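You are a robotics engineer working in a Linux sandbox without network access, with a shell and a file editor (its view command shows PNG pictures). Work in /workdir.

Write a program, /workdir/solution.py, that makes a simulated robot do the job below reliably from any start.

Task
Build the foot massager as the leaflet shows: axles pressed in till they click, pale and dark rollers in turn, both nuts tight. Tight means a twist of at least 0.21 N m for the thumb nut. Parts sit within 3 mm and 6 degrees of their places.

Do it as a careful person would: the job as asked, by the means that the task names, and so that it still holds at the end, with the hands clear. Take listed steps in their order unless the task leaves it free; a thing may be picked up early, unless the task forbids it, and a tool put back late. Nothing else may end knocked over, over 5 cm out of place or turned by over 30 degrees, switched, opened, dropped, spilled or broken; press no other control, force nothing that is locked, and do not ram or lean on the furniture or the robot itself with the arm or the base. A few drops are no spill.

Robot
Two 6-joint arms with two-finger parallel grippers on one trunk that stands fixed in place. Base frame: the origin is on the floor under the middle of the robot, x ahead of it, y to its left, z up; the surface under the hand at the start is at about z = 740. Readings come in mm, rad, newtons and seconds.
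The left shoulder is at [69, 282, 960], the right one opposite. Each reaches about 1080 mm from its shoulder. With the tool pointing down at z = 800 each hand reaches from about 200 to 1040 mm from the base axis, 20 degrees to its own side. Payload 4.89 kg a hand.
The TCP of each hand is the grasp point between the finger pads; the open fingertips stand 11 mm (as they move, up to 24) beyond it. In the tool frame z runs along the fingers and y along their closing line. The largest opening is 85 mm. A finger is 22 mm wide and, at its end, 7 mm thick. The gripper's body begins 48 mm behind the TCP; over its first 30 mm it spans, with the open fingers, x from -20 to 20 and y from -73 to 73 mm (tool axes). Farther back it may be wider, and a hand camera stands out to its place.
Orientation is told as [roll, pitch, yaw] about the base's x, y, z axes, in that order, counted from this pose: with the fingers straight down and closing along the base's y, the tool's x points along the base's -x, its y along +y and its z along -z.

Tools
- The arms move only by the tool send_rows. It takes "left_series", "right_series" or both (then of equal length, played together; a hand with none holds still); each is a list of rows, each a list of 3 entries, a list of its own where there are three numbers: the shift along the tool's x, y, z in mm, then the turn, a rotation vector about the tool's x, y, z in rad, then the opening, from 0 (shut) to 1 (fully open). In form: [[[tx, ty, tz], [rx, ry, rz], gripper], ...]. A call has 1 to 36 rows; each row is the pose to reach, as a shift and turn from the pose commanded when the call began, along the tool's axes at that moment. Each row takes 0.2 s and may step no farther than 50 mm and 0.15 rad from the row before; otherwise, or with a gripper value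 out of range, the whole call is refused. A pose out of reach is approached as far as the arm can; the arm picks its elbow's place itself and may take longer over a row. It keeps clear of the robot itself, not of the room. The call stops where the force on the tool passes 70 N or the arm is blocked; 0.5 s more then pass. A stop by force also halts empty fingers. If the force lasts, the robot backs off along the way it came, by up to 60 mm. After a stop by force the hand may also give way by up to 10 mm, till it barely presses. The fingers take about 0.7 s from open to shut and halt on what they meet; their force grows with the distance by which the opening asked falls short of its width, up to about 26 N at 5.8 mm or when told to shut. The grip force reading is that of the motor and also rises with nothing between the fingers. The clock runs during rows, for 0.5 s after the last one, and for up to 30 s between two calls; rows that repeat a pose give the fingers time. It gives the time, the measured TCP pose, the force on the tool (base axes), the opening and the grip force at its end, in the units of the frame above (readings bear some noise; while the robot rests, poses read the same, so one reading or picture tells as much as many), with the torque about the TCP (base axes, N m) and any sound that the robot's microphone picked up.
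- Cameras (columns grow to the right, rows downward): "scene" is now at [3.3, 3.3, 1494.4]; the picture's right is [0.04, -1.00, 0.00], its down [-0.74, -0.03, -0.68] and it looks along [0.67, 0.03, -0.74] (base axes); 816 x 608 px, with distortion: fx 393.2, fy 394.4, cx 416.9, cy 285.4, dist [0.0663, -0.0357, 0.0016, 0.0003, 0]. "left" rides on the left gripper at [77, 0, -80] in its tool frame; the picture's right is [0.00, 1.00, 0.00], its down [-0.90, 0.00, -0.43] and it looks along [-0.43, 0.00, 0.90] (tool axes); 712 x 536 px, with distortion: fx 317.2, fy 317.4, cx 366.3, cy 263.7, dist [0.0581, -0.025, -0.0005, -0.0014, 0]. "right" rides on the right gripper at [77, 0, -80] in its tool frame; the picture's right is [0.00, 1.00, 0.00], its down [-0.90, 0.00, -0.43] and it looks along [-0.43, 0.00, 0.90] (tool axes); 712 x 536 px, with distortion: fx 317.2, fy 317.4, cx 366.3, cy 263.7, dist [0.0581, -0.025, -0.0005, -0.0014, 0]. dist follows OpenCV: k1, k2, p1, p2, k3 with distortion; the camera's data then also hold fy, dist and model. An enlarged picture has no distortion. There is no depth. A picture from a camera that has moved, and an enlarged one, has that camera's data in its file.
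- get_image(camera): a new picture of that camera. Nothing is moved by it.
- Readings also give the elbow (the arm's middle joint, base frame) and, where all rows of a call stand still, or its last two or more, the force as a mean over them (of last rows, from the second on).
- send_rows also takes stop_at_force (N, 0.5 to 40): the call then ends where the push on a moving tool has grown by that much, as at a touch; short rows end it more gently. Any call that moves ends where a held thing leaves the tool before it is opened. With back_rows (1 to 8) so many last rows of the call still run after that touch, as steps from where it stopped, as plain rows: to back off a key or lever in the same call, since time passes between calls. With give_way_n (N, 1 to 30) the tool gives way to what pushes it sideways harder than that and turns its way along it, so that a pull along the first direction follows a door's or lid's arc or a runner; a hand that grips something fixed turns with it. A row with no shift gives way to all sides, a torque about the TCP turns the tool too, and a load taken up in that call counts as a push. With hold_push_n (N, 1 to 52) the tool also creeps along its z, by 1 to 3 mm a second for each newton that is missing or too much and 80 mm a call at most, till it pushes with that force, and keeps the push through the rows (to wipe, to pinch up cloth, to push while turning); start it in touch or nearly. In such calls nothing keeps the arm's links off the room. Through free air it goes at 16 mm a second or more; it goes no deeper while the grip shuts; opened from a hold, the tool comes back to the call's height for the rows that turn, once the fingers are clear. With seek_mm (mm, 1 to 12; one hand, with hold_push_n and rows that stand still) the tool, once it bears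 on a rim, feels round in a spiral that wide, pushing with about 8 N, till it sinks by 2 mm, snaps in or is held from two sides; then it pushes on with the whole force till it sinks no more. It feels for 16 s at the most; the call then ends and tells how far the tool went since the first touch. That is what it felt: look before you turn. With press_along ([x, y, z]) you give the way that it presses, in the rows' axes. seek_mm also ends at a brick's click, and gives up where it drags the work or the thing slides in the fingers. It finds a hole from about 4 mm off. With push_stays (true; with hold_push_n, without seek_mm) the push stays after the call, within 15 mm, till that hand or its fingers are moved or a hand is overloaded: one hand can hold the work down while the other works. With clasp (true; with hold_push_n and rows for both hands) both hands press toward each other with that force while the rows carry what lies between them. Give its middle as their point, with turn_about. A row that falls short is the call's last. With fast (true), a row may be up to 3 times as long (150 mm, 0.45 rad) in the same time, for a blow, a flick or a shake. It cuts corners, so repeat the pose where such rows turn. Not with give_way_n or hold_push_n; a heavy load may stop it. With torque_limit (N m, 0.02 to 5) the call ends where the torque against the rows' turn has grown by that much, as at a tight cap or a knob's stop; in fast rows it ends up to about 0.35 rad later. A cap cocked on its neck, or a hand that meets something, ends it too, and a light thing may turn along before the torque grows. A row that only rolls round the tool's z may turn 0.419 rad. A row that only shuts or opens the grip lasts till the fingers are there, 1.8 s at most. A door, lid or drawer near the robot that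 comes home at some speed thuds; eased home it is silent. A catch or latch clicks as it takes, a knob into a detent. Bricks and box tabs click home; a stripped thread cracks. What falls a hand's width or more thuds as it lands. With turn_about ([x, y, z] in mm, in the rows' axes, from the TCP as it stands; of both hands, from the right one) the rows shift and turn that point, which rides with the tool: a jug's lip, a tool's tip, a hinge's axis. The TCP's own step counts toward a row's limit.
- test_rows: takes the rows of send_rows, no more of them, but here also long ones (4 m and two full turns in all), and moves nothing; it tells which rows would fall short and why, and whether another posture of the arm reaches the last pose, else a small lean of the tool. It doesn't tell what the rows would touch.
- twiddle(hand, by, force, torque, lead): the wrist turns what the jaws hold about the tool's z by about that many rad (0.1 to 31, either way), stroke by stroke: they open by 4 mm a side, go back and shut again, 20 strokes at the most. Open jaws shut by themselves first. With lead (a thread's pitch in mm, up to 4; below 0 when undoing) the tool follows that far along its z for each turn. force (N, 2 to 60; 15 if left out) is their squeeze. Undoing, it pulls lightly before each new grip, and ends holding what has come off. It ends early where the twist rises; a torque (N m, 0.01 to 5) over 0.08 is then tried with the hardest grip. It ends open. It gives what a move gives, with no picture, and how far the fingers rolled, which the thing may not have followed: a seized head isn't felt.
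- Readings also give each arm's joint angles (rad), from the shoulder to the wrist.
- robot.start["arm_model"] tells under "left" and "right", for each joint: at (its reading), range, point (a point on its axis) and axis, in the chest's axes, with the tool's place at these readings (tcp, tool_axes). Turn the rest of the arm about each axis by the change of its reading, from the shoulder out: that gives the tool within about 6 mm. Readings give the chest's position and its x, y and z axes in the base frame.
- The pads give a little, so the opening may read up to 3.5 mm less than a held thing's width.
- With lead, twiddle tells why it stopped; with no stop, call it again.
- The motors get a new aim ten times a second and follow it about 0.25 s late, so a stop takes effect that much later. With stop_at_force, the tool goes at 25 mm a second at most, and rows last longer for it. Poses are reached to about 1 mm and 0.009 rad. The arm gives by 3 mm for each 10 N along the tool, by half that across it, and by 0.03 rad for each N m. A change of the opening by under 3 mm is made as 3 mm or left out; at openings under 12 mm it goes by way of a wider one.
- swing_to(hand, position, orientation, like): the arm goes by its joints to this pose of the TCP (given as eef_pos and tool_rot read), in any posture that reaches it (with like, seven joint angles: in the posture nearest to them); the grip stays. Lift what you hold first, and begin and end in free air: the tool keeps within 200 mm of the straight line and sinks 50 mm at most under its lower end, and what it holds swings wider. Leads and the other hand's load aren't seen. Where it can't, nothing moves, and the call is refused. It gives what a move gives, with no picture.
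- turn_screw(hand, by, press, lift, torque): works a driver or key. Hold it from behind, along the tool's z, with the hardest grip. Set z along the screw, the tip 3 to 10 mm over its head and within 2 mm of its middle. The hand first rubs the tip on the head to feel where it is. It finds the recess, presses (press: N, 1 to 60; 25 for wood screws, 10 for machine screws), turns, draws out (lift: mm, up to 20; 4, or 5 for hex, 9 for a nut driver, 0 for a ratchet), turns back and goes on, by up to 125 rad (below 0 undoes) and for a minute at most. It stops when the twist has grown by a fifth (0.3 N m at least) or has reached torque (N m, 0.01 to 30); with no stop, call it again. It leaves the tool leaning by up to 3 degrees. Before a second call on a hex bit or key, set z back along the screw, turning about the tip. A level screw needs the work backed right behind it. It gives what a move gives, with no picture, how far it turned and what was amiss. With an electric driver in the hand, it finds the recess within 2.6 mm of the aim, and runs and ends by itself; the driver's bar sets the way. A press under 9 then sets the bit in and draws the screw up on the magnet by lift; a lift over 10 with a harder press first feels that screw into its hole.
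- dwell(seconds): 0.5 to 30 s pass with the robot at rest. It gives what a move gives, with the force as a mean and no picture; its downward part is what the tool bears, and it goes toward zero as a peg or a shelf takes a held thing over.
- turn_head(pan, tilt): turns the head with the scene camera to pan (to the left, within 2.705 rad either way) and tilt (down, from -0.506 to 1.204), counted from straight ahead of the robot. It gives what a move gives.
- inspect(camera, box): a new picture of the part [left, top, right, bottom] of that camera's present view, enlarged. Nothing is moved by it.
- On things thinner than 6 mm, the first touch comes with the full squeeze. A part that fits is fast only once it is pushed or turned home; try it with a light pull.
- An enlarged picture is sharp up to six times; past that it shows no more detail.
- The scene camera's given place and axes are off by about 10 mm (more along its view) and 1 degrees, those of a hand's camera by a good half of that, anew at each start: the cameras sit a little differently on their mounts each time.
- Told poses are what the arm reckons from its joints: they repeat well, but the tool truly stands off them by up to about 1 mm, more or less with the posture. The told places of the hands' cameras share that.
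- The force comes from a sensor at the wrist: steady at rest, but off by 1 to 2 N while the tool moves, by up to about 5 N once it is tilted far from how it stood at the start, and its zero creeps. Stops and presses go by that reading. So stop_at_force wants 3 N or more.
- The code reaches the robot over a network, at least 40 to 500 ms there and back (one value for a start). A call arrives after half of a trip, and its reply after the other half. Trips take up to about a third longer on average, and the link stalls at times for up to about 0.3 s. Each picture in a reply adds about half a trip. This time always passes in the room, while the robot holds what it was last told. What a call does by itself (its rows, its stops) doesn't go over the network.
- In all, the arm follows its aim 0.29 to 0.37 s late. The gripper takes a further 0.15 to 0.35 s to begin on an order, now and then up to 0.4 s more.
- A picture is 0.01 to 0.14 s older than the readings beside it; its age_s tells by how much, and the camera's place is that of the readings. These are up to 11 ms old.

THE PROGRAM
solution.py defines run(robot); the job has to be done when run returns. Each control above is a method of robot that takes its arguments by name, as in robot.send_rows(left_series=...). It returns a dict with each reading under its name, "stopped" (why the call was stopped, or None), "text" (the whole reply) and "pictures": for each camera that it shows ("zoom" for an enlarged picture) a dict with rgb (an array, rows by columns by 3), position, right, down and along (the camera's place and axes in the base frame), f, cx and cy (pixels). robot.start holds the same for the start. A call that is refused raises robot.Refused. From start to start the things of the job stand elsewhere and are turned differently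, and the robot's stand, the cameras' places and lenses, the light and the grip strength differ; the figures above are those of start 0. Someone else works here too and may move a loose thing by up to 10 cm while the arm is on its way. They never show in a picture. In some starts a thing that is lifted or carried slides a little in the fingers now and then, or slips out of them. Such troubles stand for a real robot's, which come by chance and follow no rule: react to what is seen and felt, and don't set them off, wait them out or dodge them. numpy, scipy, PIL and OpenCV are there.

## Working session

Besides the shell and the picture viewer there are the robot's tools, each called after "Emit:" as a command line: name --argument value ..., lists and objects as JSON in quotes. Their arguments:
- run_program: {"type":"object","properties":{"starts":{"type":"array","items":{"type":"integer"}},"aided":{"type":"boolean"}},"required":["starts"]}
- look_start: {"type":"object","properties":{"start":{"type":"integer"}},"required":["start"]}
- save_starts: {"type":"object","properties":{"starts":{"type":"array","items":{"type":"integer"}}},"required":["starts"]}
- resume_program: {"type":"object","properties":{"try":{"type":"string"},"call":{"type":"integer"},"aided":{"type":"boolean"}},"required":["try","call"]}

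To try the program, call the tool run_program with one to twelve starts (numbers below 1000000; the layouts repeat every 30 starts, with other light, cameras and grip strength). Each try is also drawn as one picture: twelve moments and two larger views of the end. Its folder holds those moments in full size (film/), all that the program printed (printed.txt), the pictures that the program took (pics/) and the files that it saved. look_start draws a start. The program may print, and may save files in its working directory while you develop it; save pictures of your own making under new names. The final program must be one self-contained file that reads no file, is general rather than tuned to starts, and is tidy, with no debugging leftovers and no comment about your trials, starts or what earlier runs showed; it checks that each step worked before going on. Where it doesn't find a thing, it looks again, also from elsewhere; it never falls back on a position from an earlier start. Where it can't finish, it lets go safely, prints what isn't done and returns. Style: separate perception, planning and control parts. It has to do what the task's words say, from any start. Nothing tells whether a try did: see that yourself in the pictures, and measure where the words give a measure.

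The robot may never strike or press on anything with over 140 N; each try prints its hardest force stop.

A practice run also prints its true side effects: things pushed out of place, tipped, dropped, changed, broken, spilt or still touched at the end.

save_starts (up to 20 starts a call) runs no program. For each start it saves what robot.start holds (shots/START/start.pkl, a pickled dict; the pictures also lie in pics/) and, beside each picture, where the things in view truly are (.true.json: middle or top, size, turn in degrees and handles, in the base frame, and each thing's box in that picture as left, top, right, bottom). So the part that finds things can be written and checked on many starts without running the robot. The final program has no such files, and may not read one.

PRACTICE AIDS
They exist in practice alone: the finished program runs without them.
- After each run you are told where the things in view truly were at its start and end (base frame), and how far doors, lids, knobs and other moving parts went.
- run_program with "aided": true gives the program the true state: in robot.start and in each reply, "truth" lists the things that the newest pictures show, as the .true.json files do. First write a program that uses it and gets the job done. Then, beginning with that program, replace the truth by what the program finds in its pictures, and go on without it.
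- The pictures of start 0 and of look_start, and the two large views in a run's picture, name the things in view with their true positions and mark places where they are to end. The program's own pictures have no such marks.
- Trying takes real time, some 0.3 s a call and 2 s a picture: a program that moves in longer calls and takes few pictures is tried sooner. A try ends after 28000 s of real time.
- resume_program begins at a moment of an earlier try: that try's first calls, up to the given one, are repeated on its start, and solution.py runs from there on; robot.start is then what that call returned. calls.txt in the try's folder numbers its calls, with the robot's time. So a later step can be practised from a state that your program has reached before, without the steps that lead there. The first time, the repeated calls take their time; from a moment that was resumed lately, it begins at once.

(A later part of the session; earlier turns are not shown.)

```bash
sleep 45; tail -n 2 /tmp/bash_jobs.1000/491e07856f3a/stdout; cat /tmp/bash_jobs.1000/491e07856f3a/stderr; cd /workdir; cat dev/p1_geometry.py
```

```text
 018_start41 (0, 0) [681.  84. 758.] 86 167s |L|L|L|L|L|L|L|L|L|R|R|R|R|R|R|R|R-20|R|R|R
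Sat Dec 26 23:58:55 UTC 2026

real	10m21.841s
user	20m3.527s
sys	0m4.374s
"""Builds the foot massager as its leaflet shows.

Order of work: three axles, four layers of pale and dark rollers, two sleeves, the drilled rail, two nuts.
The file has five parts: geometry and part models, perception, planning, control, and the job itself.
Lengths are in mm, angles in rad, poses in the base frame unless a name says otherwise.
"""

from dataclasses import dataclass, field, replace
from functools import partial
from itertools import combinations, product

import cv2
import numpy as np
from scipy.optimize import least_squares
from scipy.spatial import cKDTree
from scipy.spatial.distance import cdist
from scipy.spatial.transform import Rotation

# ======================================================================================================
# Geometry and part models
# ======================================================================================================

X, Y, Z = np.eye(3)
POINTING_DOWN = np.diag([-1.0, 1.0, -1.0])


def turn(vector):
    return Rotation.from_rotvec(vector).as_matrix()


def turn_vector(matrix):
    return Rotation.from_matrix(matrix).as_rotvec()


def unit(vectors):
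    return vectors / np.maximum(np.linalg.norm(vectors, axis=-1, keepdims=True), 1e-9)


def angle_between(a, b):
    return float(np.arctan2(np.linalg.norm(np.cross(a, b)), a @ b))


def swing(a, b):
    """The shortest turn that takes the unit vector a to b."""
    axis = np.cross(a, b)
    return turn(unit(axis if np.linalg.norm(axis) > 1e-7 else np.cross(a, Y)) * angle_between(a, b))


def wrap(angle):
    return (angle + np.pi) % (2 * np.pi) - np.pi


def lattice(*axes):
    """All combinations of the given values, one to a row."""
    return np.stack(np.meshgrid(*axes, indexing="ij"), -1).reshape(-1, len(axes)).astype(float)


def span(half, step):
    """Evenly spaced values from -half to half, zero among them."""
    count = int(round(half / step))
    return np.arange(-count, count + 1) * step


class Pose:
    """A place p and a set of axes R. `pose @ other` chains poses or carries points."""

    def __init__(self, p=(0.0, 0.0, 0.0), R=np.eye(3)):
        self.p, self.R = np.array(p, float), np.array(R, float)

    def __matmul__(self, other):
        if isinstance(other, Pose):
            return Pose(self.p + self.R @ other.p, self.R @ other.R)
        return np.asarray(other, float) @ self.R.T + self.p

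    def inverse(self):
        return Pose(-self.R.T @ self.p, self.R.T)

    def shifted(self, by):
        return Pose(self.p + by, self.R)

    def at_height(self, z):
        return Pose((*self.p[:2], z), self.R)

    def backed(self, by):
        return self.shifted(-by * self.axis)

    @property
    def axis(self):
        return self.R[:, 2]

    @property
    def heading(self):
        return float(np.arctan2(self.R[1, 0], self.R[0, 0]))

    @property
    def tilt(self):
        return angle_between(self.axis, Z)


@dataclass
class Shape:
    """What a camera can see of a part. Every round feature runs along the part's z, in its plane y = 0.

    edges: rows of point, outward direction, the normals of the two faces that meet there, and +1 where the
           picture is known to get brighter outward (else 0)
    walls: (x, radius, bottom, top) of the cylinders whose contours show
    posts: (x, radius, bottom, top) of the cylinders that fill space
    slabs: (half length, half width, bottom, top) of the boxes that fill space
    """
    edges: np.ndarray = field(default_factory=lambda: np.zeros((0, 13)))
    walls: tuple = ()
    posts: tuple = ()
    slabs: tuple = ()

    def __add__(self, other):
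        return Shape(np.vstack([self.edges, other.edges]), self.walls + other.walls,
                     self.posts + other.posts, self.slabs + other.slabs)

    def at(self, x=0.0, z=0.0):
        """The same shape, moved within its own frame."""
        edges = self.edges.copy()
        edges[:, :3] += (x, 0.0, z)
        walls, posts = (tuple((c + x, r, low + z, high + z) for c, r, low, high in group)
                        for group in (self.walls, self.posts))
        return Shape(edges, walls, posts, tuple((a, b, low + z, high + z) for a, b, low, high in self.slabs))

    def unseen(self):
        """The same shape as something that only hides others."""
        return Shape(posts=self.posts, slabs=self.slabs)

    def pieces(self):
        """Points on the surface, one array for each convex piece."""
        pieces = []
        for x, radius, low, high in self.posts:
            a, z = lattice(np.linspace(0, 2 * np.pi, 6 + int(radius), endpoint=False),
                           np.linspace(low, high, 2 + int((high - low) / 8))).T
            pieces.append(np.column_stack([x + radius * np.cos(a), radius * np.sin(a), z]))
        for length, width, low, high in self.slabs:
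            pieces.append(lattice(np.linspace(-length, length, 40), np.linspace(-width, width, 7), (low, high)))
        return pieces

    def surface(self):
        return np.vstack(self.pieces())

    def outline(self, eye):
        """The edges that show from a point: their points, outward directions, tangents and signs."""
        point, outward, face_a, face_b, sign = np.split(self.edges, [3, 6, 9, 12], axis=1)
        sight = unit(eye - point)
        facing = np.maximum((sight * face_a).sum(1), (sight * face_b).sum(1)) > 0.1
        rows = [np.hstack([point, outward, np.cross(Z, outward), sign])[facing]]
        for x, radius, low, high in self.walls:
            distance = np.hypot(eye[0] - x, eye[1])
            if distance < 1.5 * radius:
                continue
            heights = np.linspace(low, high, 3 + int((high - low) / 6))
            for side in (-1, 1):
                a = np.arctan2(eye[1], eye[0] - x) + side * np.arccos(radius / distance)
                out = np.array([np.cos(a), np.sin(a), 0.0])
                rows.append([[*(x * X + radius * out + z * Z), *out, *Z, 0.0] for z in heights])
        rows = np.vstack(rows)
        rows = rows[~self._hidden(rows[:, :3], eye)]
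        return rows[:, :3], rows[:, 3:6], rows[:, 6:9], rows[:, 9]

    def _hidden(self, points, eye):
        """Which points have some of the shape's own bulk between them and the eye."""
        rays = eye - points + 1e-9

        def within(k, low, high):
            return np.sort([(low - points[:, k]) / rays[:, k], (high - points[:, k]) / rays[:, k]], axis=0)

        def crossed(*stretches):
            enter, leave = np.array(stretches).transpose(1, 0, 2)
            return np.maximum(enter.max(0), 0.0) < np.minimum(leave.min(0), 1.0)

        hidden = np.zeros(len(points), bool)
        for x, radius, low, high in self.posts:
            offset, flat = points[:, :2] - (x, 0.0), rays[:, :2]
            a, b = (flat ** 2).sum(1), (offset * flat).sum(1)
            root = np.sqrt(np.maximum(b * b - a * ((offset ** 2).sum(1) - (radius - 0.4) ** 2), 0.0))
            rim = min(1.3, (high - low) / 3)
            hidden |= crossed([(-b - root) / a, (-b + root) / a], within(2, low + rim, high - rim))
        for length, width, low, high in self.slabs:
            hidden |= crossed(within(0, 0.4 - length, length - 0.4), within(1, 0.4 - width, width - 0.4),
                              within(2, low + 0.4, high - 0.4))
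        return hidden


FLAT, SIDE, BEVEL, SINK = (0.0, 1.0), (1.0, 0.0), (0.707, 0.707), (-0.707, 0.707)   # (radial, axial) normals


def ring(radius, height, face_a=FLAT, face_b=FLAT, sign=0.0):
    """A circular edge. Below the part's middle its faces are taken to look downward."""
    a = np.linspace(0, 2 * np.pi, int(16 + 1.3 * radius), endpoint=False)
    out = np.column_stack([np.cos(a), np.sin(a), 0 * a])
    faces = [radial * out + np.copysign(axial, height) * Z for radial, axial in (face_a, face_b)]
    return Shape(np.column_stack([radius * out + height * Z, out, *faces, np.full(len(a), sign)]))


def both_ends(*rings):
    return sum((ring(radius, side * height, *rest) for radius, height, *rest in rings for side in (1, -1)), Shape())


def cylinder(radius, low, high):
    body = ((0.0, radius, low, high),)
    return Shape(walls=body, posts=body)


def slab(length, width, height):
    """A box with its origin in the middle of its top face; the edges of that face show."""
    rows = []
    for out, along, reach, half in ((Y, X, width, length), (X, Y, length, width)):
        for side, s in lattice((-1, 1), span(half - 4, 6)):
            rows.append([*(side * reach * out + s * along), *(side * out), *Z, *Z, 0.0])
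    return Shape(np.array(rows), slabs=((length, width, -height, 0.0),))


@dataclass(eq=False)
class Kind:
    """A kind of turned part; its origin is halfway along its axis."""
    name: str
    shape: Shape
    length: float
    width: float
    count: int
    reversible: bool

    @property
    def slender(self):
        return self.length > 3 * self.width


ROLLER_BORE = ((6.6, 10.8, SINK, SINK, 1.0), (7.8, 12.0))
PALE = Kind("pale roller", both_ends(*ROLLER_BORE, (18.0, 12.0, FLAT, BEVEL), (21.0, 9.0, BEVEL, SIDE))
            + cylinder(21.0, -9.0, 9.0) + cylinder(18.0, -12.0, 12.0).unseen(), 24.0, 42.0, 6, True)
DARK = Kind("dark roller", both_ends(*ROLLER_BORE, (18.7, 12.0, FLAT, SIDE))
            + cylinder(20.0, -9.0, 9.0) + cylinder(18.7, -12.0, 12.0).unseen(), 24.0, 42.0, 6, True)
SLEEVE = Kind("sleeve", both_ends((4.6, 50.0, SINK, SINK, 1.0), (5.6, 51.0), (9.0, 50.5, BEVEL, SIDE))
              + cylinder(9.0, -51.0, 51.0), 102.0, 18.0, 2, True)
AXLE = Kind("axle", ring(4.0, 62.0, FLAT, BEVEL) + ring(6.0, 60.0, BEVEL, SIDE) + cylinder(6.0, -49.0, 60.0)
            + ring(9.8, 0.0, FLAT, SIDE).at(z=-49.0) + ring(9.8, -52.0, FLAT, SIDE)
            + cylinder(9.8, -52.0, -49.0).unseen() + cylinder(6.0, -62.0, -52.0), 124.0, 12.0, 3, False)
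NUT = Kind("nut", both_ends((4.3, 10.0, FLAT, FLAT, 1.0)) + ring(14.0, 10.0, FLAT, BEVEL)
           + ring(11.0, -10.0, FLAT, SIDE) + ring(15.6, -4.0, FLAT, SIDE) + cylinder(15.8, -4.0, 8.0)
           + cylinder(11.0, -10.0, 10.0).unseen(), 20.0, 32.0, 2, False)
KINDS = (SLEEVE, DARK, PALE, NUT, AXLE)
STANDS = {SLEEVE: cylinder(4.0, 0.0, 22.0), AXLE: cylinder(11.0, 0.0, 11.0)}    # what they stand on, on the boards

TABLE = 740.0
BOARD = TABLE + 8.0
LEAFLET_WIDTH, LEAFLET_HEIGHT = 420.0, 297.0
RAIL_LENGTH, RAIL_WIDTH, RAIL_HEIGHT = 260.0, 52.0, 18.0
AXLE_SEATS, ROD_SEATS = (-52.0, 0.0, 52.0), (-108.0, 108.0)

# Heights over the top face of the rod rail.
AXLE_STUB, AXLE_COLLAR = 10.0, 3.0
AXLE_TOP, ROD_TOP = AXLE.length - AXLE_STUB, 134.0
COVER_TOP = SLEEVE.length + RAIL_HEIGHT

RAIL = slab(RAIL_LENGTH / 2, RAIL_WIDTH / 2, RAIL_HEIGHT)
ROD = ring(3.0, ROD_TOP, FLAT, BEVEL) + cylinder(4.0, 0.0, ROD_TOP - 1.0)
ROD_RAIL_HOLES = tuple((x, 6.0) for x in AXLE_SEATS)
DRILLED_RAIL_HOLES = tuple((x, 6.7) for x in AXLE_SEATS) + tuple((x, 4.7) for x in ROD_SEATS)


def hole(radius):
    return ring(radius, 0.0, sign=1.0)


ROD_RAIL = sum([hole(r).at(x) for x, r in ROD_RAIL_HOLES] + [ROD.at(x) for x in ROD_SEATS], RAIL)
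DRILLED_RAIL = sum((hole(r).at(x) for x, r in DRILLED_RAIL_HOLES), RAIL)
COVER = Kind("drilled rail", DRILLED_RAIL.at(z=RAIL_HEIGHT / 2), RAIL_HEIGHT, RAIL_WIDTH, 1, True)


@dataclass(eq=False)
class Part:
    kind: Kind
    pose: Pose

    def surface(self):
        return self.pose @ self.kind.shape.surface()


@dataclass(frozen=True)
class Seat:
    """Where a part belongs: its origin's place along the rod rail and over that rail's top face."""
    kind: Kind
    x: float
    z: float

    @property
    def shape(self):
        return self.kind.shape.at(self.x, self.z)

    @property
    def pose(self):
        return Pose((self.x, 0.0, self.z))

    @property
    def stroke(self):
        """How far the part travels from meeting its hole, axle or rod until it is seated."""
        mouth = {AXLE: 0.0, PALE: AXLE_TOP, DARK: AXLE_TOP}.get(self.kind, ROD_TOP)
        return mouth - (self.z - self.kind.length / 2)

    def __str__(self):
        side = "middle" if self.x == 0 else "left" if self.x > 0 else "right"
        layer = f" of layer {int(self.z // PALE.length) + 1}" if self.kind in (PALE, DARK) else ""
        return self.kind.name if self.kind is COVER else f"{side} {self.kind.name}{layer}"


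def leaflet_steps():
    """The seats in the order in which the leaflet fills them."""
    seats = [Seat(AXLE, x, AXLE.length / 2 - AXLE_STUB) for x in AXLE_SEATS]
    for layer in range(4):
        for column, x in enumerate(AXLE_SEATS):
            seats.append(Seat((PALE, DARK)[(layer + column) % 2], x, AXLE_COLLAR + (layer + 0.5) * PALE.length))
    seats += [Seat(SLEEVE, x, SLEEVE.length / 2) for x in ROD_SEATS]
    seats.append(Seat(COVER, 0.0, COVER_TOP - RAIL_HEIGHT / 2))
    return seats + [Seat(NUT, x, COVER_TOP + NUT.length / 2) for x in ROD_SEATS]


FULL_OPENING = 85.0
PALM = -48.0


def fingertip(opening):
    """How far the fingertips stand beyond the TCP; they swing back on their links as the jaws open."""
    return 24.5 - 54.0 * (1 - np.sqrt(1 - (opening / 114.3 - 0.087) ** 2))


def gripper_boxes(opening):
    """The gripper as boxes in the tool frame, each a pair of opposite corners; the fingers' boxes come first."""
    gap, tip = opening / 2, fingertip(opening)
    finger = [((-11, gap, tip - 9), (11, gap + 8, tip)),
              ((-11, gap, tip - 38), (11, gap + 15, tip - 9)),
              ((-15, gap, tip - 48), (15, gap + 30, tip - 36)),
              ((-20, min(gap, 20), PALM), (20, 55 + gap * 0.42, min(tip - 48, -34)))]
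    mirrored = [((a[0], -b[1], a[2]), (b[0], -a[1], b[2])) for a, b in finger]
    body = [((-20, -73, -78), (20, 73, PALM)), ((-40, -55, -260), (40, 55, -78)),
            ((-62, -20, -133), (-35, 20, -89)), ((35, -17, -120), (101, 17, -71))]
    return np.array(finger + mirrored + body, float)


def gripper_points(opening):
    """Points on the gripper in the tool frame, one array for each of its boxes."""
    return [lattice(*np.linspace(low, high, 3).T) for low, high in gripper_boxes(opening)]


def tool_axes(yaw, axis=-Z):
    """The tool's axes when it points along `axis`; at yaw 0 its camera is on the side of the robot."""
    return swing(-Z, axis) @ turn(Z * yaw) @ POINTING_DOWN


LEFT, RIGHT = 1, -1
WRIST_RADIUS = 50.0
ARM_LENGTH = 808.0


def shoulder(side):
    return np.array([60.0, side * 420.0, 960.0])


def arm_plane(side, tool):
    """The point where an arm's last two joints meet, and the heading of the plane in which that arm folds."""
    wrist = tool.backed(242.0).p
    dx, dy, _ = wrist - shoulder(side)
    return wrist, np.arctan2(dy, dx) + side * np.arcsin(133.0 / max(np.hypot(dx, dy), 133.0))


def wrist_balls(side, tool):
    """Centres of balls of WRIST_RADIUS that fill an arm's wrist."""
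    wrist, heading = arm_plane(side, tool)
    across = turn(Z * heading) @ Y
    back = unit(np.cross(across, tool.axis))
    return wrist + np.array([(0, 0), (60, 0), (115, 0), (100, 65), (100, 130)]) @ [back, side * across]


def overreach(side, tool):
    """By how much an arm is too short for a pose; below zero where it has length to spare."""
    wrist, heading = arm_plane(side, tool)
    ahead = turn(Z * heading) @ X
    stretch = wrist + 100.0 * unit(np.cross(np.cross(Z, ahead), tool.axis)) - shoulder(side)
    return stretch @ ahead - np.sqrt(max(ARM_LENGTH ** 2 - stretch[2] ** 2, 0.0))


def within_reach(side, tool):
    """The same pose, drawn in toward the shoulder if the arm is too short for it."""
    return tool.shifted(-max(0.0, overreach(side, tool)) * turn(Z * arm_plane(side, tool)[1]) @ X)


def tool_yaw(side, tool):
    """The tool's yaw, counted so that the wrist's dead angle is never crossed between two values."""
    heading = arm_plane(side, tool)[1]
    return heading + wrap(Pose(R=swing(tool.axis, -Z) @ tool.R @ POINTING_DOWN).heading - heading)
```

```bash
cd /workdir; sed -n 1,330p dev/p2_perception.py
```

```text
# ======================================================================================================
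# Perception
# ======================================================================================================

class Camera:
    """The projection that goes with a picture."""

    def __init__(self, picture, correction=Pose()):
        axes = np.column_stack([picture[name] for name in ("right", "down", "along")])
        self.told = Pose(picture["position"], Rotation.from_matrix(axes).as_matrix())
        self.pose = self.told @ correction
        self.focal = np.array([picture["f"], picture.get("fy", picture["f"])])
        self.centre = np.array([picture["cx"], picture["cy"]])
        self.dist = np.array(picture.get("dist", np.zeros(5)), float)
        self.size = np.array(picture["rgb"].shape[1::-1])

    def project(self, points):
        local = (np.asarray(points) - self.pose.p) @ self.pose.R
        depth = np.maximum(local[..., 2], 1e-3)
        x, y = np.clip(local[..., 0] / depth, -20, 20), np.clip(local[..., 1] / depth, -20, 20)
        if self.dist.any():
            k1, k2, p1, p2, k3 = self.dist
            r2 = np.minimum(x * x + y * y, 2.5)
            gain = 1 + r2 * (k1 + r2 * (k2 + r2 * k3))
            x, y = (x * gain + 2 * p1 * x * y + p2 * (r2 + 2 * x * x),
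                    y * gain + 2 * p2 * x * y + p1 * (r2 + 2 * y * y))
        return np.stack([x, y], -1) * self.focal + self.centre

    def rays(self, pixels):
        matrix = np.array([[self.focal[0], 0, self.centre[0]], [0, self.focal[1], self.centre[1]], [0, 0, 1]])
        flat = cv2.undistortPoints(np.asarray(pixels, float).reshape(-1, 1, 2), matrix, self.dist)[:, 0]
        return unit(np.column_stack([flat, np.ones(len(flat))]) @ self.pose.R.T)

    def pixels_per_mm(self, point):
        return self.focal[0] / max((point - self.pose.p) @ self.pose.axis, 30.0)


class View(Camera):
    """A picture with its projection, and a mask of the pixels that nothing is known to cover."""

    DIRECTIONS = 8

    def __init__(self, picture, correction=Pose()):
        super().__init__(picture, correction)
        self.rgb = np.ascontiguousarray(picture["rgb"])
        self.smooth = cv2.GaussianBlur(self.rgb.astype(np.float32), (0, 0), 0.7)
        self.free = np.zeros(self.rgb.shape[:2], np.uint8)
        self.free[3:-3, 3:-3] = 1
        self._edge_maps, self._colour_maps = {}, {}

    def cover(self, pieces):
        """Marks convex things, each given by points on it, as standing in the way."""
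        for points in pieces:
            points = points[(points - self.pose.p) @ self.pose.axis > 10]
            if len(points) > 2:
                hull = cv2.convexHull(self.project(points).round().astype(np.int32))
                cv2.fillConvexPoly(self.free, hull, 0)
                cv2.polylines(self.free, [hull], True, 0, 3)

    def cells(self, pixels, shrink=1):
        """Row and column indices of pixels, held inside a picture that is `shrink` times smaller."""
        index = np.clip((pixels + 0.5) / shrink, 0, self.size // shrink - 1).astype(int)
        return index[..., 1], index[..., 0]

    def shows(self, points):
        return self.free[self.cells(self.project(points))] > 0

    def outline(self, shape, pose):
        """A shape's visible edges: points, pixels, picture normals, signs, and pixels moved per mm in space."""
        points, outward, tangent, sign = shape.outline(pose.inverse() @ self.pose.p)
        points = pose @ points
        pixels = self.project(points)
        slope = np.stack([self.project(points + 0.05 * axis) - pixels for axis in np.eye(3)], -1) / 0.05
        along, out = (np.einsum("nij,nj->ni", slope, v @ pose.R.T) for v in (tangent, outward))
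        normal = unit(along[:, ::-1] * (1, -1))
        normal *= np.where((normal * out).sum(1) < 0, -1, 1)[:, None]
        return points, pixels, normal, sign, np.einsum("ni,nij->nj", normal, slope)

    def crossings(self, pixels, normal, sign, reach):
        """The picture's edges along each normal, up to `reach` pixels away: their offsets and strengths."""
        steps = span(reach + 1.5, 0.5)
        profile = 0.0
        for aside in (-1.2, 0.0, 1.2):
            line = (pixels + aside * normal[:, ::-1] * (1, -1))[:, None] + steps[:, None] * normal[:, None]
            profile = profile + cv2.remap(self.smooth, line.astype(np.float32), None, cv2.INTER_LINEAR,
                                          borderMode=cv2.BORDER_REPLICATE) / 3
        change = profile[:, 2:] - profile[:, :-2]
        size = np.sqrt((change ** 2).mean(2)) * (sign[:, None] * change.sum(2) >= 0)
        before, here, after = size[:, :-2], size[:, 1:-1], size[:, 2:]
        peak = (here > before) & (here >= after)
        offset = steps[2:-2] + peak * 0.25 * (after - before) / np.maximum(2 * here - before - after, 1e-6)
        return offset, peak * edge_strength(here, profile[:, 2:-2].mean(2))

    def edge_maps(self, shrink):
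        """For each direction, how well an edge across it lies near each pixel of the shrunken picture."""
        if shrink not in self._edge_maps:
            width, height = self.size // shrink
            small = cv2.resize(self.smooth[:height * shrink, :width * shrink], (width, height),
                               interpolation=cv2.INTER_AREA)
            gx, gy = (cv2.Sobel(small, cv2.CV_32F, dx, 1 - dx) / 8 for dx in (1, 0))
            xx, xy, yy = ((a * b).mean(2) for a, b in ((gx, gx), (gx, gy), (gy, gy)))
            strength = edge_strength(np.sqrt(xx + yy) / 1.5, small.mean(2))
            facing = np.arctan2(2 * xy, xx - yy) / 2
            maps = np.array([cv2.GaussianBlur(strength * np.cos(facing - k * np.pi / self.DIRECTIONS) ** 8, (0, 0), 0.8)
                             for k in range(self.DIRECTIONS)])
            self._edge_maps[shrink] = (maps - 0.5 * np.roll(maps, self.DIRECTIONS // 2, 0)).astype(np.float16)
        return self._edge_maps[shrink]

    def colour_map(self, kind):
        """Where the picture has the colour of a kind of part, or of the bare table (kind None)."""
        if not self._colour_maps:
            self._colour_maps = classify_colours(self.smooth, self.free)
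        return self._colour_maps[kind]


def edge_strength(change, brightness):
    contrast = (change / (brightness + 40.0)) ** 2
    return contrast / (contrast + 0.014 ** 2)


def classify_colours(rgb, free):
    """Masks of the parts' colours, after balancing the picture on the grey table."""
    top = rgb.max(2)
    grey = (free > 0) & (top > 90) & (rgb.min(2) > 0.72 * top)
    red, green, blue = np.moveaxis(rgb / (np.median(rgb[grey], 0) if grey.any() else 160.0), 2, 0)
    light = (red + green + blue) / 3
    warmth = (red - blue) / np.maximum(red, 0.05)
    yellow = (green - blue) / np.maximum(red - blue, 0.02)
    wood = (warmth > 0.14) & (yellow > 0.4) & (yellow < 0.75) & (light > 0.4)
    glint = (light > 1.42) | (rgb[..., 1] > 232)
    masks = {None: (warmth < 0.12) & (light > 0.5),
             SLEEVE: (light < 0.42) | ((light < 0.5) & (warmth < 0.12)),
             NUT: ((warmth > 0.15) & (yellow > 0.65)) | ((warmth > 0.56) & (yellow > 0.42)) | glint,
             DARK: (warmth > 0.08) & (light < np.where(yellow < 0.3, 1.05, 0.85)) & (yellow < 0.42),
             PALE: (warmth > 0.12) & (warmth < 0.36) & (yellow > 0.55) & (yellow < 0.7) & (light > 0.8),
             AXLE: wood, COVER: wood}
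    return {kind: mask.astype(np.uint8) for kind, mask in masks.items()}


def scan(shape, axes, places, views, tolerance):
    """How well the shape, with these axes, matches the views' edges at each of some nearby places."""
    middle = Pose(places.mean(0), axes)
    total, seen, wanted = np.zeros(len(places)), np.zeros(len(places)), 0
    for view in views:
        points, _, normal, _, _ = view.outline(shape, middle)
        stride = 1 + len(points) // 90
        points, normal = points[::stride], normal[::stride]
        shrink = max(1, round(view.pixels_per_mm(middle.p) * tolerance / 1.5))
        direction = np.round(np.arctan2(normal[:, 1], normal[:, 0]) / np.pi * View.DIRECTIONS).astype(int)
        pixels = view.project((places - middle.p)[:, None] + points)
        free = view.free[view.cells(pixels)]
        match = view.edge_maps(shrink)[(direction % View.DIRECTIONS, *view.cells(pixels, shrink))]
        total += (match * free).sum(1, dtype=float)
        seen += free.sum(1)
        wanted = max(wanted, len(points))
    return total / (seen + 0.3 * wanted + 1)


def best_match(shape, candidates, views, tolerance):
    """The best of some candidates, each a set of axes with its places."""
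    scores = [scan(shape, axes, places, views, tolerance) for axes, places in candidates]
    best = int(np.argmax([score.max() for score in scores]))
    return Pose(candidates[best][1][np.argmax(scores[best])], candidates[best][0])


@dataclass
class Match:
    pose: Pose
    support: float      # the share of the visible outline that lies on edges of the pictures
    seen: float         # the share of the outline that was in sight, in the best of the views


def fit(shape, start, views, spread, reach=3.0, axes=np.eye(3), expected=None):
    """Pulls a shape's outline onto the edges of the views.

    `spread` tells how far the pose is likely to lie from `expected` (or from `start`): three shifts and
    three turns along `axes`. `reach` is how far from the outline edges are looked for.
    """
    expected = start if expected is None else expected
    frame = np.kron(np.eye(2), axes)
    stiffness = frame @ np.diag(1.0 / np.square(spread)) @ frame.T
    pose, support, seen = start, 0.0, 0.0
    for window in (reach, min(reach, 1.5), 0.8):
        terms, seen = [], 0.0
        for view in views:
            points, pixels, normal, sign, slope = view.outline(shape, pose)
            keep = view.free[view.cells(pixels)] > 0
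            if keep.sum() < 8:
                continue
            seen = max(seen, keep.mean())
            scale = np.linalg.norm(slope[keep], axis=1, keepdims=True)
            push = slope[keep] / scale
            offset, strength = view.crossings(pixels[keep], normal[keep], sign[keep],
                                              max(2.5, window * np.median(scale)))
            terms.append((np.hstack([push, np.cross(points[keep] - pose.p, push)]), offset / scale, strength,
                          0.7 / scale, min(1.0, 30.0 / keep.sum())))
        if not terms:
            return Match(start, 0.0, 0.0)
        prior = np.r_[expected.p - pose.p, turn_vector(expected.R @ pose.R.T)]
        step = np.zeros(6)
        for blur in np.geomspace(window / 2, window / 5, 6):
            matrix, vector, hits = stiffness.copy(), stiffness @ prior, []
            for jacobian, offset, strength, grain, share in terms:
                width, miss = np.maximum(blur, grain), offset - (jacobian @ step)[:, None]
                pull = strength * np.exp(-0.5 * (miss / width) ** 2)
                total = pull.sum(1) + 1e-9
                weight = share * total / (total + 0.3) / np.maximum(width[:, 0], 0.25) ** 2
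                matrix += (jacobian.T * weight) @ jacobian
                vector += jacobian.T @ (weight * (pull * offset).sum(1) / total)
                hits.append((strength * (np.abs(miss) < np.maximum(1.3 * grain, 0.4))).max(1))
            step = np.linalg.solve(matrix, vector)
        pose = Pose(pose.p + step[:3], turn(step[3:]) @ pose.R)
        support = float(np.concatenate(hits).mean())
    return Match(pose, support, seen)


def colour_share(kind, pose, views):
    """The share of a part's visible bulk that has its colour."""
    points = pose @ (kind.shape.surface() * (0.7, 0.7, 0.9))
    samples = np.concatenate([view.colour_map(kind)[view.cells(view.project(points))][view.shows(points)]
                              for view in views])
    return float(samples.mean()) if len(samples) else 0.0


# ---------------------------------------------------------------------------------------------- the rails

LEVEL = (30.0, 30.0, 1.0, 0.002, 0.002, 0.3)      # spread of something that stands flat at a known height


def dark_spots(view, height, radius):
    """Places on a level plane where the view shows a round dark spot of about that radius."""
    xs, ys = np.arange(250.0, 1100.0), np.arange(-700.0, 700.0)
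    pixels = view.project(lattice(xs, ys, [height])).reshape(len(xs), len(ys), 2).astype(np.float32)
    plan = np.log(cv2.remap(view.smooth.mean(2), pixels, None, cv2.INTER_LINEAR) + 20.0)
    size = 2 * int(radius * 1.8) + 1
    depth = cv2.morphologyEx(plan, cv2.MORPH_BLACKHAT, cv2.getStructuringElement(cv2.MORPH_ELLIPSE, (size, size)))
    mask = (depth > 0.35) & (view.free[view.cells(pixels)] > 0)
    _, _, stats, centres = cv2.connectedComponentsWithStats(mask.astype(np.uint8))
    sides, area = stats[:, 2:4], stats[:, 4]
    is_round = (sides.min(1) > radius) & (sides.max(1) < 3 * radius) & (area > 0.55 * sides.prod(1))
    return centres[is_round][:, ::-1] + (xs[0], ys[0])


def find_rail(shape, views):
    """Looks for a rail anywhere in the views, going by pairs of holes one seat apart."""
    height, pitch = TABLE + RAIL_HEIGHT, AXLE_SEATS[2]
    best = Match(Pose(), 0.0, 0.0)
    for view in views:
        spots = dark_spots(view, height, 6.0)
        for a, b in lattice(range(len(spots)), range(len(spots))).astype(int):
            line = spots[b] - spots[a]
            if abs(np.linalg.norm(line) - pitch) < 5.0:
                guess = Pose([*spots[a], height], turn(Z * np.arctan2(line[1], line[0])))
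                match = fit(shape, guess, [view], (30, 30, 8, 0.01, 0.01, 0.3))
                if match.seen > 0.5 and match.support * holes_agree(shape, match.pose, view) > best.support:
                    best = Match(match.pose, match.support * holes_agree(shape, match.pose, view), match.seen)
    return best


def holes_agree(shape, pose, view):
    """1 if the rail's ends look as that shape has them, bored through or not; else a half."""
    ends = pose @ [(x, y, 0.0) for x in ROD_SEATS for y in (0.0, 12.0, -12.0)]
    tone = view.smooth[view.cells(view.project(ends))].mean(1).reshape(2, 3)
    bored = (tone[:, 0] < 0.55 * tone[:, 1:].mean(1))[view.shows(ends[::3])]
    return 1.0 if len(bored) and bored.all() == (shape is DRILLED_RAIL) else 0.5


def track_level(shape, pose, views, along, across, twist):
    """Finds a rail that stands flat again, up to these shifts and this twist from where it was."""
    step = max(1.0, across / 30)
    places = pose @ lattice(span(along, step), span(across, step), [0.0])
    candidates = [(turn(Z * a) @ pose.R, places) for a in span(twist, step / 100)]
    return fit(shape, best_match(shape, candidates, views, max(step, 1.2)), views, LEVEL, reach=step + 1.0)


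def sight_holes(views, rails):
    """The rails' holes that show clearly, each as (view, index of the rail, place along it, pixel)."""
    sightings = []
    for view in views:
        for index, (shape, holes, rough) in enumerate(rails):
            near = track_level(shape, rough, [view], 24.0, 24.0, 0.05)
            pose = fit(shape, near.pose, [view], (30, 30, 8, 0.01, 0.01, 0.3)).pose
            for x, radius in holes:
                match = fit(hole(radius), pose @ Pose(x * X), [view], (3, 3, 0.01, 1e-4, 1e-4, 1e-4), reach=2.0)
                if match.seen == 1.0 and match.support > 0.75:
                    sightings.append((view, index, x, view.project(match.pose.p)))
    return sightings


def calibrate(views, rails):
    """Finds how a hand camera really sits on its mount, from views of the rails' holes, and corrects the views.

    `rails` lists (shape, holes, rough pose). Returns the correction, the rails' poses and the misfit in pixels.
    """
    sightings = sight_holes(views, rails)

    def unpack(values):
        height = TABLE + RAIL_HEIGHT + values[6]
        return (Pose(values[:3], turn(values[3:6])),
                [Pose([x, y, height], turn(Z * heading)) for x, y, heading in values[7:].reshape(-1, 3)])

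    def misfit(values):
        correction, poses = unpack(values)
        for view in views:
            view.pose = view.told @ correction
        errors = [view.project(poses[index] @ (x * X)) - pixel for view, index, x, pixel in sightings]
        return np.concatenate(errors + [0.1 * values[:7] / (8, 8, 8, 0.02, 0.02, 0.02, 0.5)])

    guess = np.r_[np.zeros(7), np.ravel([(*rough.p[:2], rough.heading) for _, _, rough in rails])]
    result = least_squares(misfit, guess, loss="soft_l1", f_scale=0.3, x_scale="jac")
    errors = misfit(result.x)[:-7]
    covered = all(sum(view is s[0] for s in sightings) >= 3 for view in views)
    return *unpack(result.x), float(np.percentile(np.abs(errors), 85)) if covered else np.inf


# ---------------------------------------------------------------------------------------- the loose parts

def resting_axes(kind, upright):
    """The ways in which a kind of part is looked for: standing, or else also leaning, lying and upside down."""
    ways = [np.eye(3)]
    tilts = () if upright else (22, 45, 90) if kind.reversible else (22, 45, 90, 135, 158, 180)
    for tilt in np.radians(tilts):
        circle = np.pi if kind.reversible and tilt > 1.5 else 2 * np.pi
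        count = max(1, round(circle * np.sin(tilt) * kind.width / 9))
        ways += [turn(Z * a) @ turn(Y * tilt) for a in np.linspace(0, circle, count, endpoint=False)]
    return ways
```

```bash
cd /workdir; sed -n 331,600p dev/p2_perception.py
```

```text
def coloured(kind, places, views):
    """Which places have the kind's colour about them in most of the views that show them."""
    votes, seen = np.zeros(len(places)), np.zeros(len(places))
    for view in views:
        size = max(3, int(0.7 * kind.width * view.pixels_per_mm(places.mean(0))))
        share = cv2.blur(view.colour_map(kind).astype(np.float32), (size, size))
        cells = view.cells(view.project(places))
        votes += (share[cells] > 0.25) & (view.free[cells] > 0)
        seen += view.free[cells]
    return (votes >= 2) & (votes >= 0.65 * seen)


def guess_resting(kind, views, spots, upright, wanted):
    """Scored poses over the given spots at which the views look most like that kind of part at rest."""
    surface, gates = kind.shape.surface(), {}
    for axes in resting_axes(kind, upright):
        for floor in (BOARD, TABLE) if upright else (BOARD, TABLE, TABLE + RAIL_HEIGHT):
            height = floor - (surface @ axes[2]).min()
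            level = round(height / 4)
            if level not in gates:
                gates[level] = spots[coloured(kind, np.insert(spots, 2, height, axis=1), views)]
            tiles = (gates[level] // 160) @ (100, 1)
            for tile in np.unique(tiles):
                places = np.insert(gates[level][tiles == tile], 2, height, axis=1)
                scores = scan(kind.shape, axes, places, views, 2.0)
                for _ in range(wanted):
                    best = int(np.argmax(scores))
                    yield scores[best], Pose(places[best], axes)
                    scores[np.linalg.norm(places - places[best], axis=1) < kind.width] = 0.0


def flanks(kind, view):
    """The straight edges that may be a slender part's flank: the rays to their ends, and the way to its axis."""
    lines = cv2.createLineSegmentDetector().detect(cv2.cvtColor(view.rgb, cv2.COLOR_RGB2GRAY))[0]
    for ends in () if lines is None else lines.reshape(-1, 2, 2):
        if np.linalg.norm(ends[1] - ends[0]) > 22.0:
            rays = view.rays(ends)
            for inward in np.outer((1, -1), unit(np.cross(*rays))):
                inside = view.pose.p + 300.0 * np.linspace(*rays, 9) + 3.0 * inward
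                if (view.shows(inside) * view.colour_map(kind)[view.cells(view.project(inside))]).mean() > 0.6:
                    yield view.pose.p, rays, inward


def guess_slender(kind, views):
    """Scored poses of a slender part that may lie any way, from flanks that show in two views."""
    half, tried = kind.length / 2, set()
    around = lattice(span(9.0, 1.5), span(9.0, 1.5), span(4.0, 2.0))
    for first, second in combinations([list(flanks(kind, view)) for view in views], 2):
        for pair in product(first, second):
            normals = [inward for _, _, inward in pair]
            axis = np.cross(*normals)
            if np.linalg.norm(axis) < 0.25:
                continue
            axis = unit(axis * np.sign(axis.sum()))
            foot = np.linalg.solve(normals + [axis], [inward @ eye + kind.width / 2 for eye, _, inward in pair] + [0])
            ends = np.sort([np.cross(eye - foot, rays) @ inward / (np.cross(axis, rays) @ inward)
                            for eye, rays, inward in pair])
            middles = foot + np.arange(ends.max() - half - 4.0, ends.min() + half + 4.0, 2.0)[:, None] * axis
            middles = middles[np.abs(middles[:, 2] - half * abs(axis[2]) - TABLE - 15.0) < 18.0]
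            cell = (*np.round(middles[len(middles) // 2:][:1].ravel() / 3), *np.round(axis * 30))
            if len(middles) and ends[:, 1].min() - ends[:, 0].max() > 12.0 and cell not in tried:
                tried.add(cell)
                for axes in (swing(Z, axis), swing(Z, -axis))[:1 if kind.reversible else 2]:
                    places, scores = middles, scan(kind.shape, axes, middles, views, 2.0)
                    if scores.max() > 0.2:
                        places = middles[np.argmax(scores)] + around @ axes.T
                        scores = scan(kind.shape, axes, places, views, 1.5)
                    yield scores.max(), Pose(places[np.argmax(scores)], axes)


def is_there(kind, match, views, colour=0.25):
    return match.support > 0.55 and match.seen > 0.4 and colour_share(kind, match.pose, views) > colour


def resting_pose(kind, pose):
    """The same part in axes whose y is level; one that stands all but straight is taken to stand straight."""
    axis = -pose.axis if kind.reversible and pose.axis[2] < 0 else pose.axis
    tilt = angle_between(axis, Z)
    if np.sin(tilt) < (0.035 if kind.slender else 0.09):
        tilt = np.pi * round(tilt / np.pi)
    return Pose(pose.p, turn(Z * np.arctan2(axis[1], axis[0])) @ turn(Y * tilt))


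def find_parts(kind, searches, upright, wanted, possible):
    """At most `wanted` loose parts of a kind; they are then masked in the views.

    Each search is some views with the spots that they cover. `possible` tells whether a part may lie as found.
    """
    tilt, matches = 0.05 if kind.slender else 0.2, []
    for views, spots in searches:
        guesses = (guess_slender(kind, views) if kind.slender and not upright else
                   guess_resting(kind, views, spots, upright, wanted))
        guesses = sorted((guess for guess in guesses if guess[0] > 0.12), key=lambda guess: -guess[0])
        for pose in [pose for _, pose in guesses if possible(Part(kind, pose))][:12 + 6 * wanted]:
            matches.append((fit(kind.shape, pose, views, (5, 5, 5, tilt, tilt, tilt)), views))
    parts = []
    for match, views in sorted(matches, key=lambda entry: -entry[0].support):
        part = Part(kind, resting_pose(kind, match.pose))
        apart = all(np.linalg.norm(part.pose.p - other.pose.p) > 14.0 for other in parts)
        if len(parts) < wanted and apart and possible(part) and is_there(kind, match, views):
            parts.append(part)
            for view in (view for shots, _ in searches for view in shots):
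                view.cover(match.pose @ piece for piece in kind.shape.pieces())
    return parts


def confirm_part(part, view):
    """A loose part's pose as a close view shows it, or None if it is no longer about there."""
    kind, pose = part.kind, part.pose
    flat = np.sin(pose.tilt) < 0.01
    places = pose.p + lattice(span(8.0, 1.0), span(8.0, 1.0), [0.0])
    spread = (5.0, 5.0, 1.0, *[0.005 if flat else 0.04] * 2, 0.04)
    match = fit(kind.shape, best_match(kind.shape, [(pose.R, places)], [view], 1.2), [view], spread, reach=2.0)
    if not is_there(kind, match, [view], colour=0.1):
        return None
    return Pose(match.pose.p, pose.R) if flat and kind is not COVER else match.pose


def opened(mask, size):
    return cv2.morphologyEx(mask, cv2.MORPH_OPEN, np.ones((size, size)))


def closed(mask, size):
    return cv2.morphologyEx(mask, cv2.MORPH_CLOSE, np.ones((size, size)))


class Ground:
    """A map of the table top that tells bare table from boards."""

    STEP = 4.0

    def __init__(self, middle, views):
        self.xs, self.ys = np.arange(300.0, 1100.0, self.STEP), middle[1] + span(680.0, self.STEP)
        self.spots = lattice(self.xs, self.ys)
        self.seen, self.bare, self.board = np.zeros((3, len(self.spots)), bool)
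        self.boards = self.distance = self._image(self.seen)
        grey = opened(self._image(self._poll(views, TABLE, None)[1]), 9)
        patches, _ = cv2.findContours(grey, cv2.RETR_EXTERNAL, cv2.CHAIN_APPROX_SIMPLE)
        corners = np.vstack([patch for patch in patches if cv2.contourArea(patch) > 0.1 * grey.sum()])
        self.table = cv2.fillConvexPoly(np.zeros_like(grey), cv2.convexHull(corners), 1)

    def _poll(self, views, height, kind):
        """Which spots show in any of the views, and which have a kind's colour in most of those that show them."""
        points = np.insert(self.spots, 2, height, axis=1)
        seen = np.array([view.shows(points) for view in views])
        agree = np.array([view.colour_map(kind)[view.cells(view.project(points))] for view in views]) * seen
        return seen.any(0), agree.sum(0) > 0.6 * seen.sum(0)

    def update(self, views, y_range):
        within = (self.spots[:, 1] >= min(y_range)) & (self.spots[:, 1] <= max(y_range))
        for mask, height, kind in ((self.bare, TABLE, None), (self.board, BOARD, AXLE)):
            seen, agree = self._poll(views, height, kind)
            mask[seen & within] = agree[seen & within]
            self.seen |= seen & within
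        self.boards = cv2.dilate(closed(opened(self._image(self.board), 3), 17), np.ones((2, 2)))
        bare = self._image(self.bare)
        clear = closed(bare | (closed(bare, 41) & self._image(~self.seen)), 5) & (1 - self.boards)
        self.distance = cv2.distanceTransform(clear, cv2.DIST_L2, 3) * self.STEP

    def contains(self, points):
        return self.table[self._cells(points)] > 0

    def _cells(self, points):
        index = np.round((points[:, :2] - self.spots[0]) / self.STEP).astype(int)
        return tuple(np.clip(index, 0, (len(self.xs) - 1, len(self.ys) - 1)).T)

    def _image(self, mask):
        return mask.reshape(len(self.xs), len(self.ys)).astype(np.uint8)

    def floor(self, points):
        """The height of the floor under points."""
        return np.where(self.boards[self._cells(points)], BOARD, TABLE)

    def room(self, points):
        """The distance of points from the nearest board or table edge."""
        return self.distance[self._cells(points)]


def find_leaflet(view_pairs):
    """Points on the leaning leaflet, from print that shows in both pictures of a pair; none if it isn't seen."""
    sift, matcher, cloud = cv2.SIFT_create(1500), cv2.BFMatcher(), [np.zeros((0, 3))]
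    for first, second in view_pairs:
        (keys_a, marks_a), (keys_b, marks_b) = (
            sift.detectAndCompute(cv2.cvtColor(v.rgb, cv2.COLOR_RGB2GRAY), v.free) for v in (first, second))
        if min(len(keys_a), len(keys_b)) < 10:
            continue
        pairs = [m for m, rival in matcher.knnMatch(marks_a, marks_b, k=2) if m.distance < 0.8 * rival.distance]
        if not pairs:
            continue
        a, b = first.rays([keys_a[m.queryIdx].pt for m in pairs]), second.rays([keys_b[m.trainIdx].pt for m in pairs])
        base, across = second.pose.p - first.pose.p, np.cross(a, b)
        depth = (np.cross(base, b) * across).sum(1) / np.maximum((across ** 2).sum(1), 1e-9)
        cloud.append((first.pose.p + depth[:, None] * a)[(np.abs(unit(across) @ base) < 1.5) & (depth > 50)])
    cloud = np.vstack(cloud)
    cloud = cloud[(cloud[:, 2] > TABLE + 15) & (cloud[:, 2] < TABLE + 300)]
    best = (0, None, None)
    for heading, lean in lattice(span(0.6, 0.015), np.arange(0.3, 0.7, 0.02)):
        axes = turn(Z * heading) @ turn(Y * lean)
        depth = np.sort(cloud @ axes[:, 0])
        counts = np.searchsorted(depth, depth + 5.0) - np.arange(len(depth))
        if len(depth) and counts.max() > best[0]:
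            best = (counts.max(), axes, depth[np.argmax(counts)] + 2.5)
    count, axes, depth = best
    if count < 20:
        return np.zeros((0, 3))
    across = (cloud @ axes)[np.abs(cloud @ axes[:, 0] - depth) < 2.5, 1]
    foot = (TABLE - depth * axes[2, 0]) / axes[2, 2]
    shifts = (across.min() + across.max()) / 2 + span(max(LEAFLET_WIDTH - np.ptp(across), 0.0) / 2 + 10.0, 2.0)
    places = lattice([depth], shifts, [foot + LEAFLET_HEIGHT / 2]) @ axes.T
    sheet = best_match(slab(LEAFLET_HEIGHT / 2, LEAFLET_WIDTH / 2, 1.0), [(axes @ turn(-Y * np.pi / 2), places)],
                       {view for pair in view_pairs for view in pair}, 3.0)
    return sheet @ lattice(span(LEAFLET_HEIGHT / 2 + 4.0, 8.0), span(LEAFLET_WIDTH / 2 + 4.0, 8.0), [0.0])


# ------------------------------------------------------------------------------------------ the held part

def locate_held(kind, grip, tool, views):
    """Measures a part between the fingers. `grip` is its last known pose in the tool frame."""
    expected = tool @ grip
    down = tool.R.T @ -Z
    slides = lattice(span(4.0, 1.0), [0.0], span(3.0, 1.0))
    slides = np.unique(np.round(np.vstack([slides + s * down * (1, 0, 1) for s in (0.0, 6.0, 12.0)])), axis=0)
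    pad = fingertip(kind.width) - 8.0
    reach = max(np.abs(kind.shape.surface()).max(), 20.0)
    candidates = []
    for pitch in span(0.3, 1.5 / reach):
        pose = tool @ Pose(pad * Z, turn(Y * pitch)) @ grip.shifted(-pad * Z)
        candidates.append((pose.R, pose.p + slides @ tool.R.T))
    spread = (4.0, 1.0, 5.0, 0.015, 0.1, 0.015)
    unmoved = fit(kind.shape, expected, views, spread, reach=1.5, axes=tool.R)
    moved = fit(kind.shape, best_match(kind.shape, candidates, views, 1.0), views, spread, reach=1.5, axes=tool.R)
    return moved if moved.support > unmoved.support + 0.02 else unmoved


# ------------------------------------------------------------------------------------------- the assembly

def assembly_shape(built):
    return sum((seat.shape for seat in built), ROD_RAIL)


def track_assembly(built, pose, views):
    """The rod rail's pose, looked for at its last pose, along itself and then all round; None if it doesn't show."""
    whole = assembly_shape(built)
    rigid = sum((seat.shape if seat.kind in (AXLE, COVER) else seat.shape.unseen() for seat in built), ROD_RAIL)
    start, best = Pose([*pose.p[:2], TABLE + RAIL_HEIGHT], turn(Z * pose.heading)), Match(pose, 0.0, 0.0)
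    for along, across, twist in ((4.0, 4.0, 0.03), (110.0, 3.0, 0.02), (20.0, 20.0, 0.15), (120.0, 120.0, 0.7)):
        if across > 4.0 and best.support > 0.76:
            break
        rough = track_level(whole, start, views[:1], along, across, twist)
        match = fit(rigid, rough.pose, views, (0.7, 0.7, 0.5, 0.001, 0.001, 0.005), reach=1.0)
        if rough.support > 0.5 and rough.seen > 0.15 and match.support > best.support + 0.04:
            best = match
    return best.pose if best.support > 0.6 else None


def seated_match(seat, built, rail, views):
    """How the views show a part in its seat, among what else is built. A nut may still be high on its rod."""
    others = assembly_shape([other for other in built if other != seat]).unseen()
    matches = [fit(seat.kind.shape + others.at(-seat.x, -seat.z - lift), rail @ seat.pose.shifted(lift * Z), views,
                   (0.7, 0.7, 1.0, 0.01, 0.01, 0.005), reach=1.5)
               for lift in ((0.0, 2.0, 4.0, 6.0, 8.0) if seat.kind is NUT else (0.0,))]
    return max(matches, key=lambda match: match.support)


def find_seated(seat, built, rail, views):
    """The pose of the part in a seat, or None if the seat shows empty."""
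    match = seated_match(seat, built, rail, views)
    colour = AXLE if seat.kind is PALE else seat.kind       # in the stack's shade a pale roller is just wood
    filled = match.support > 0.47 and match.seen > 0.3 and colour_share(colour, match.pose, views) > 0.25
    return match.pose if filled else None
```

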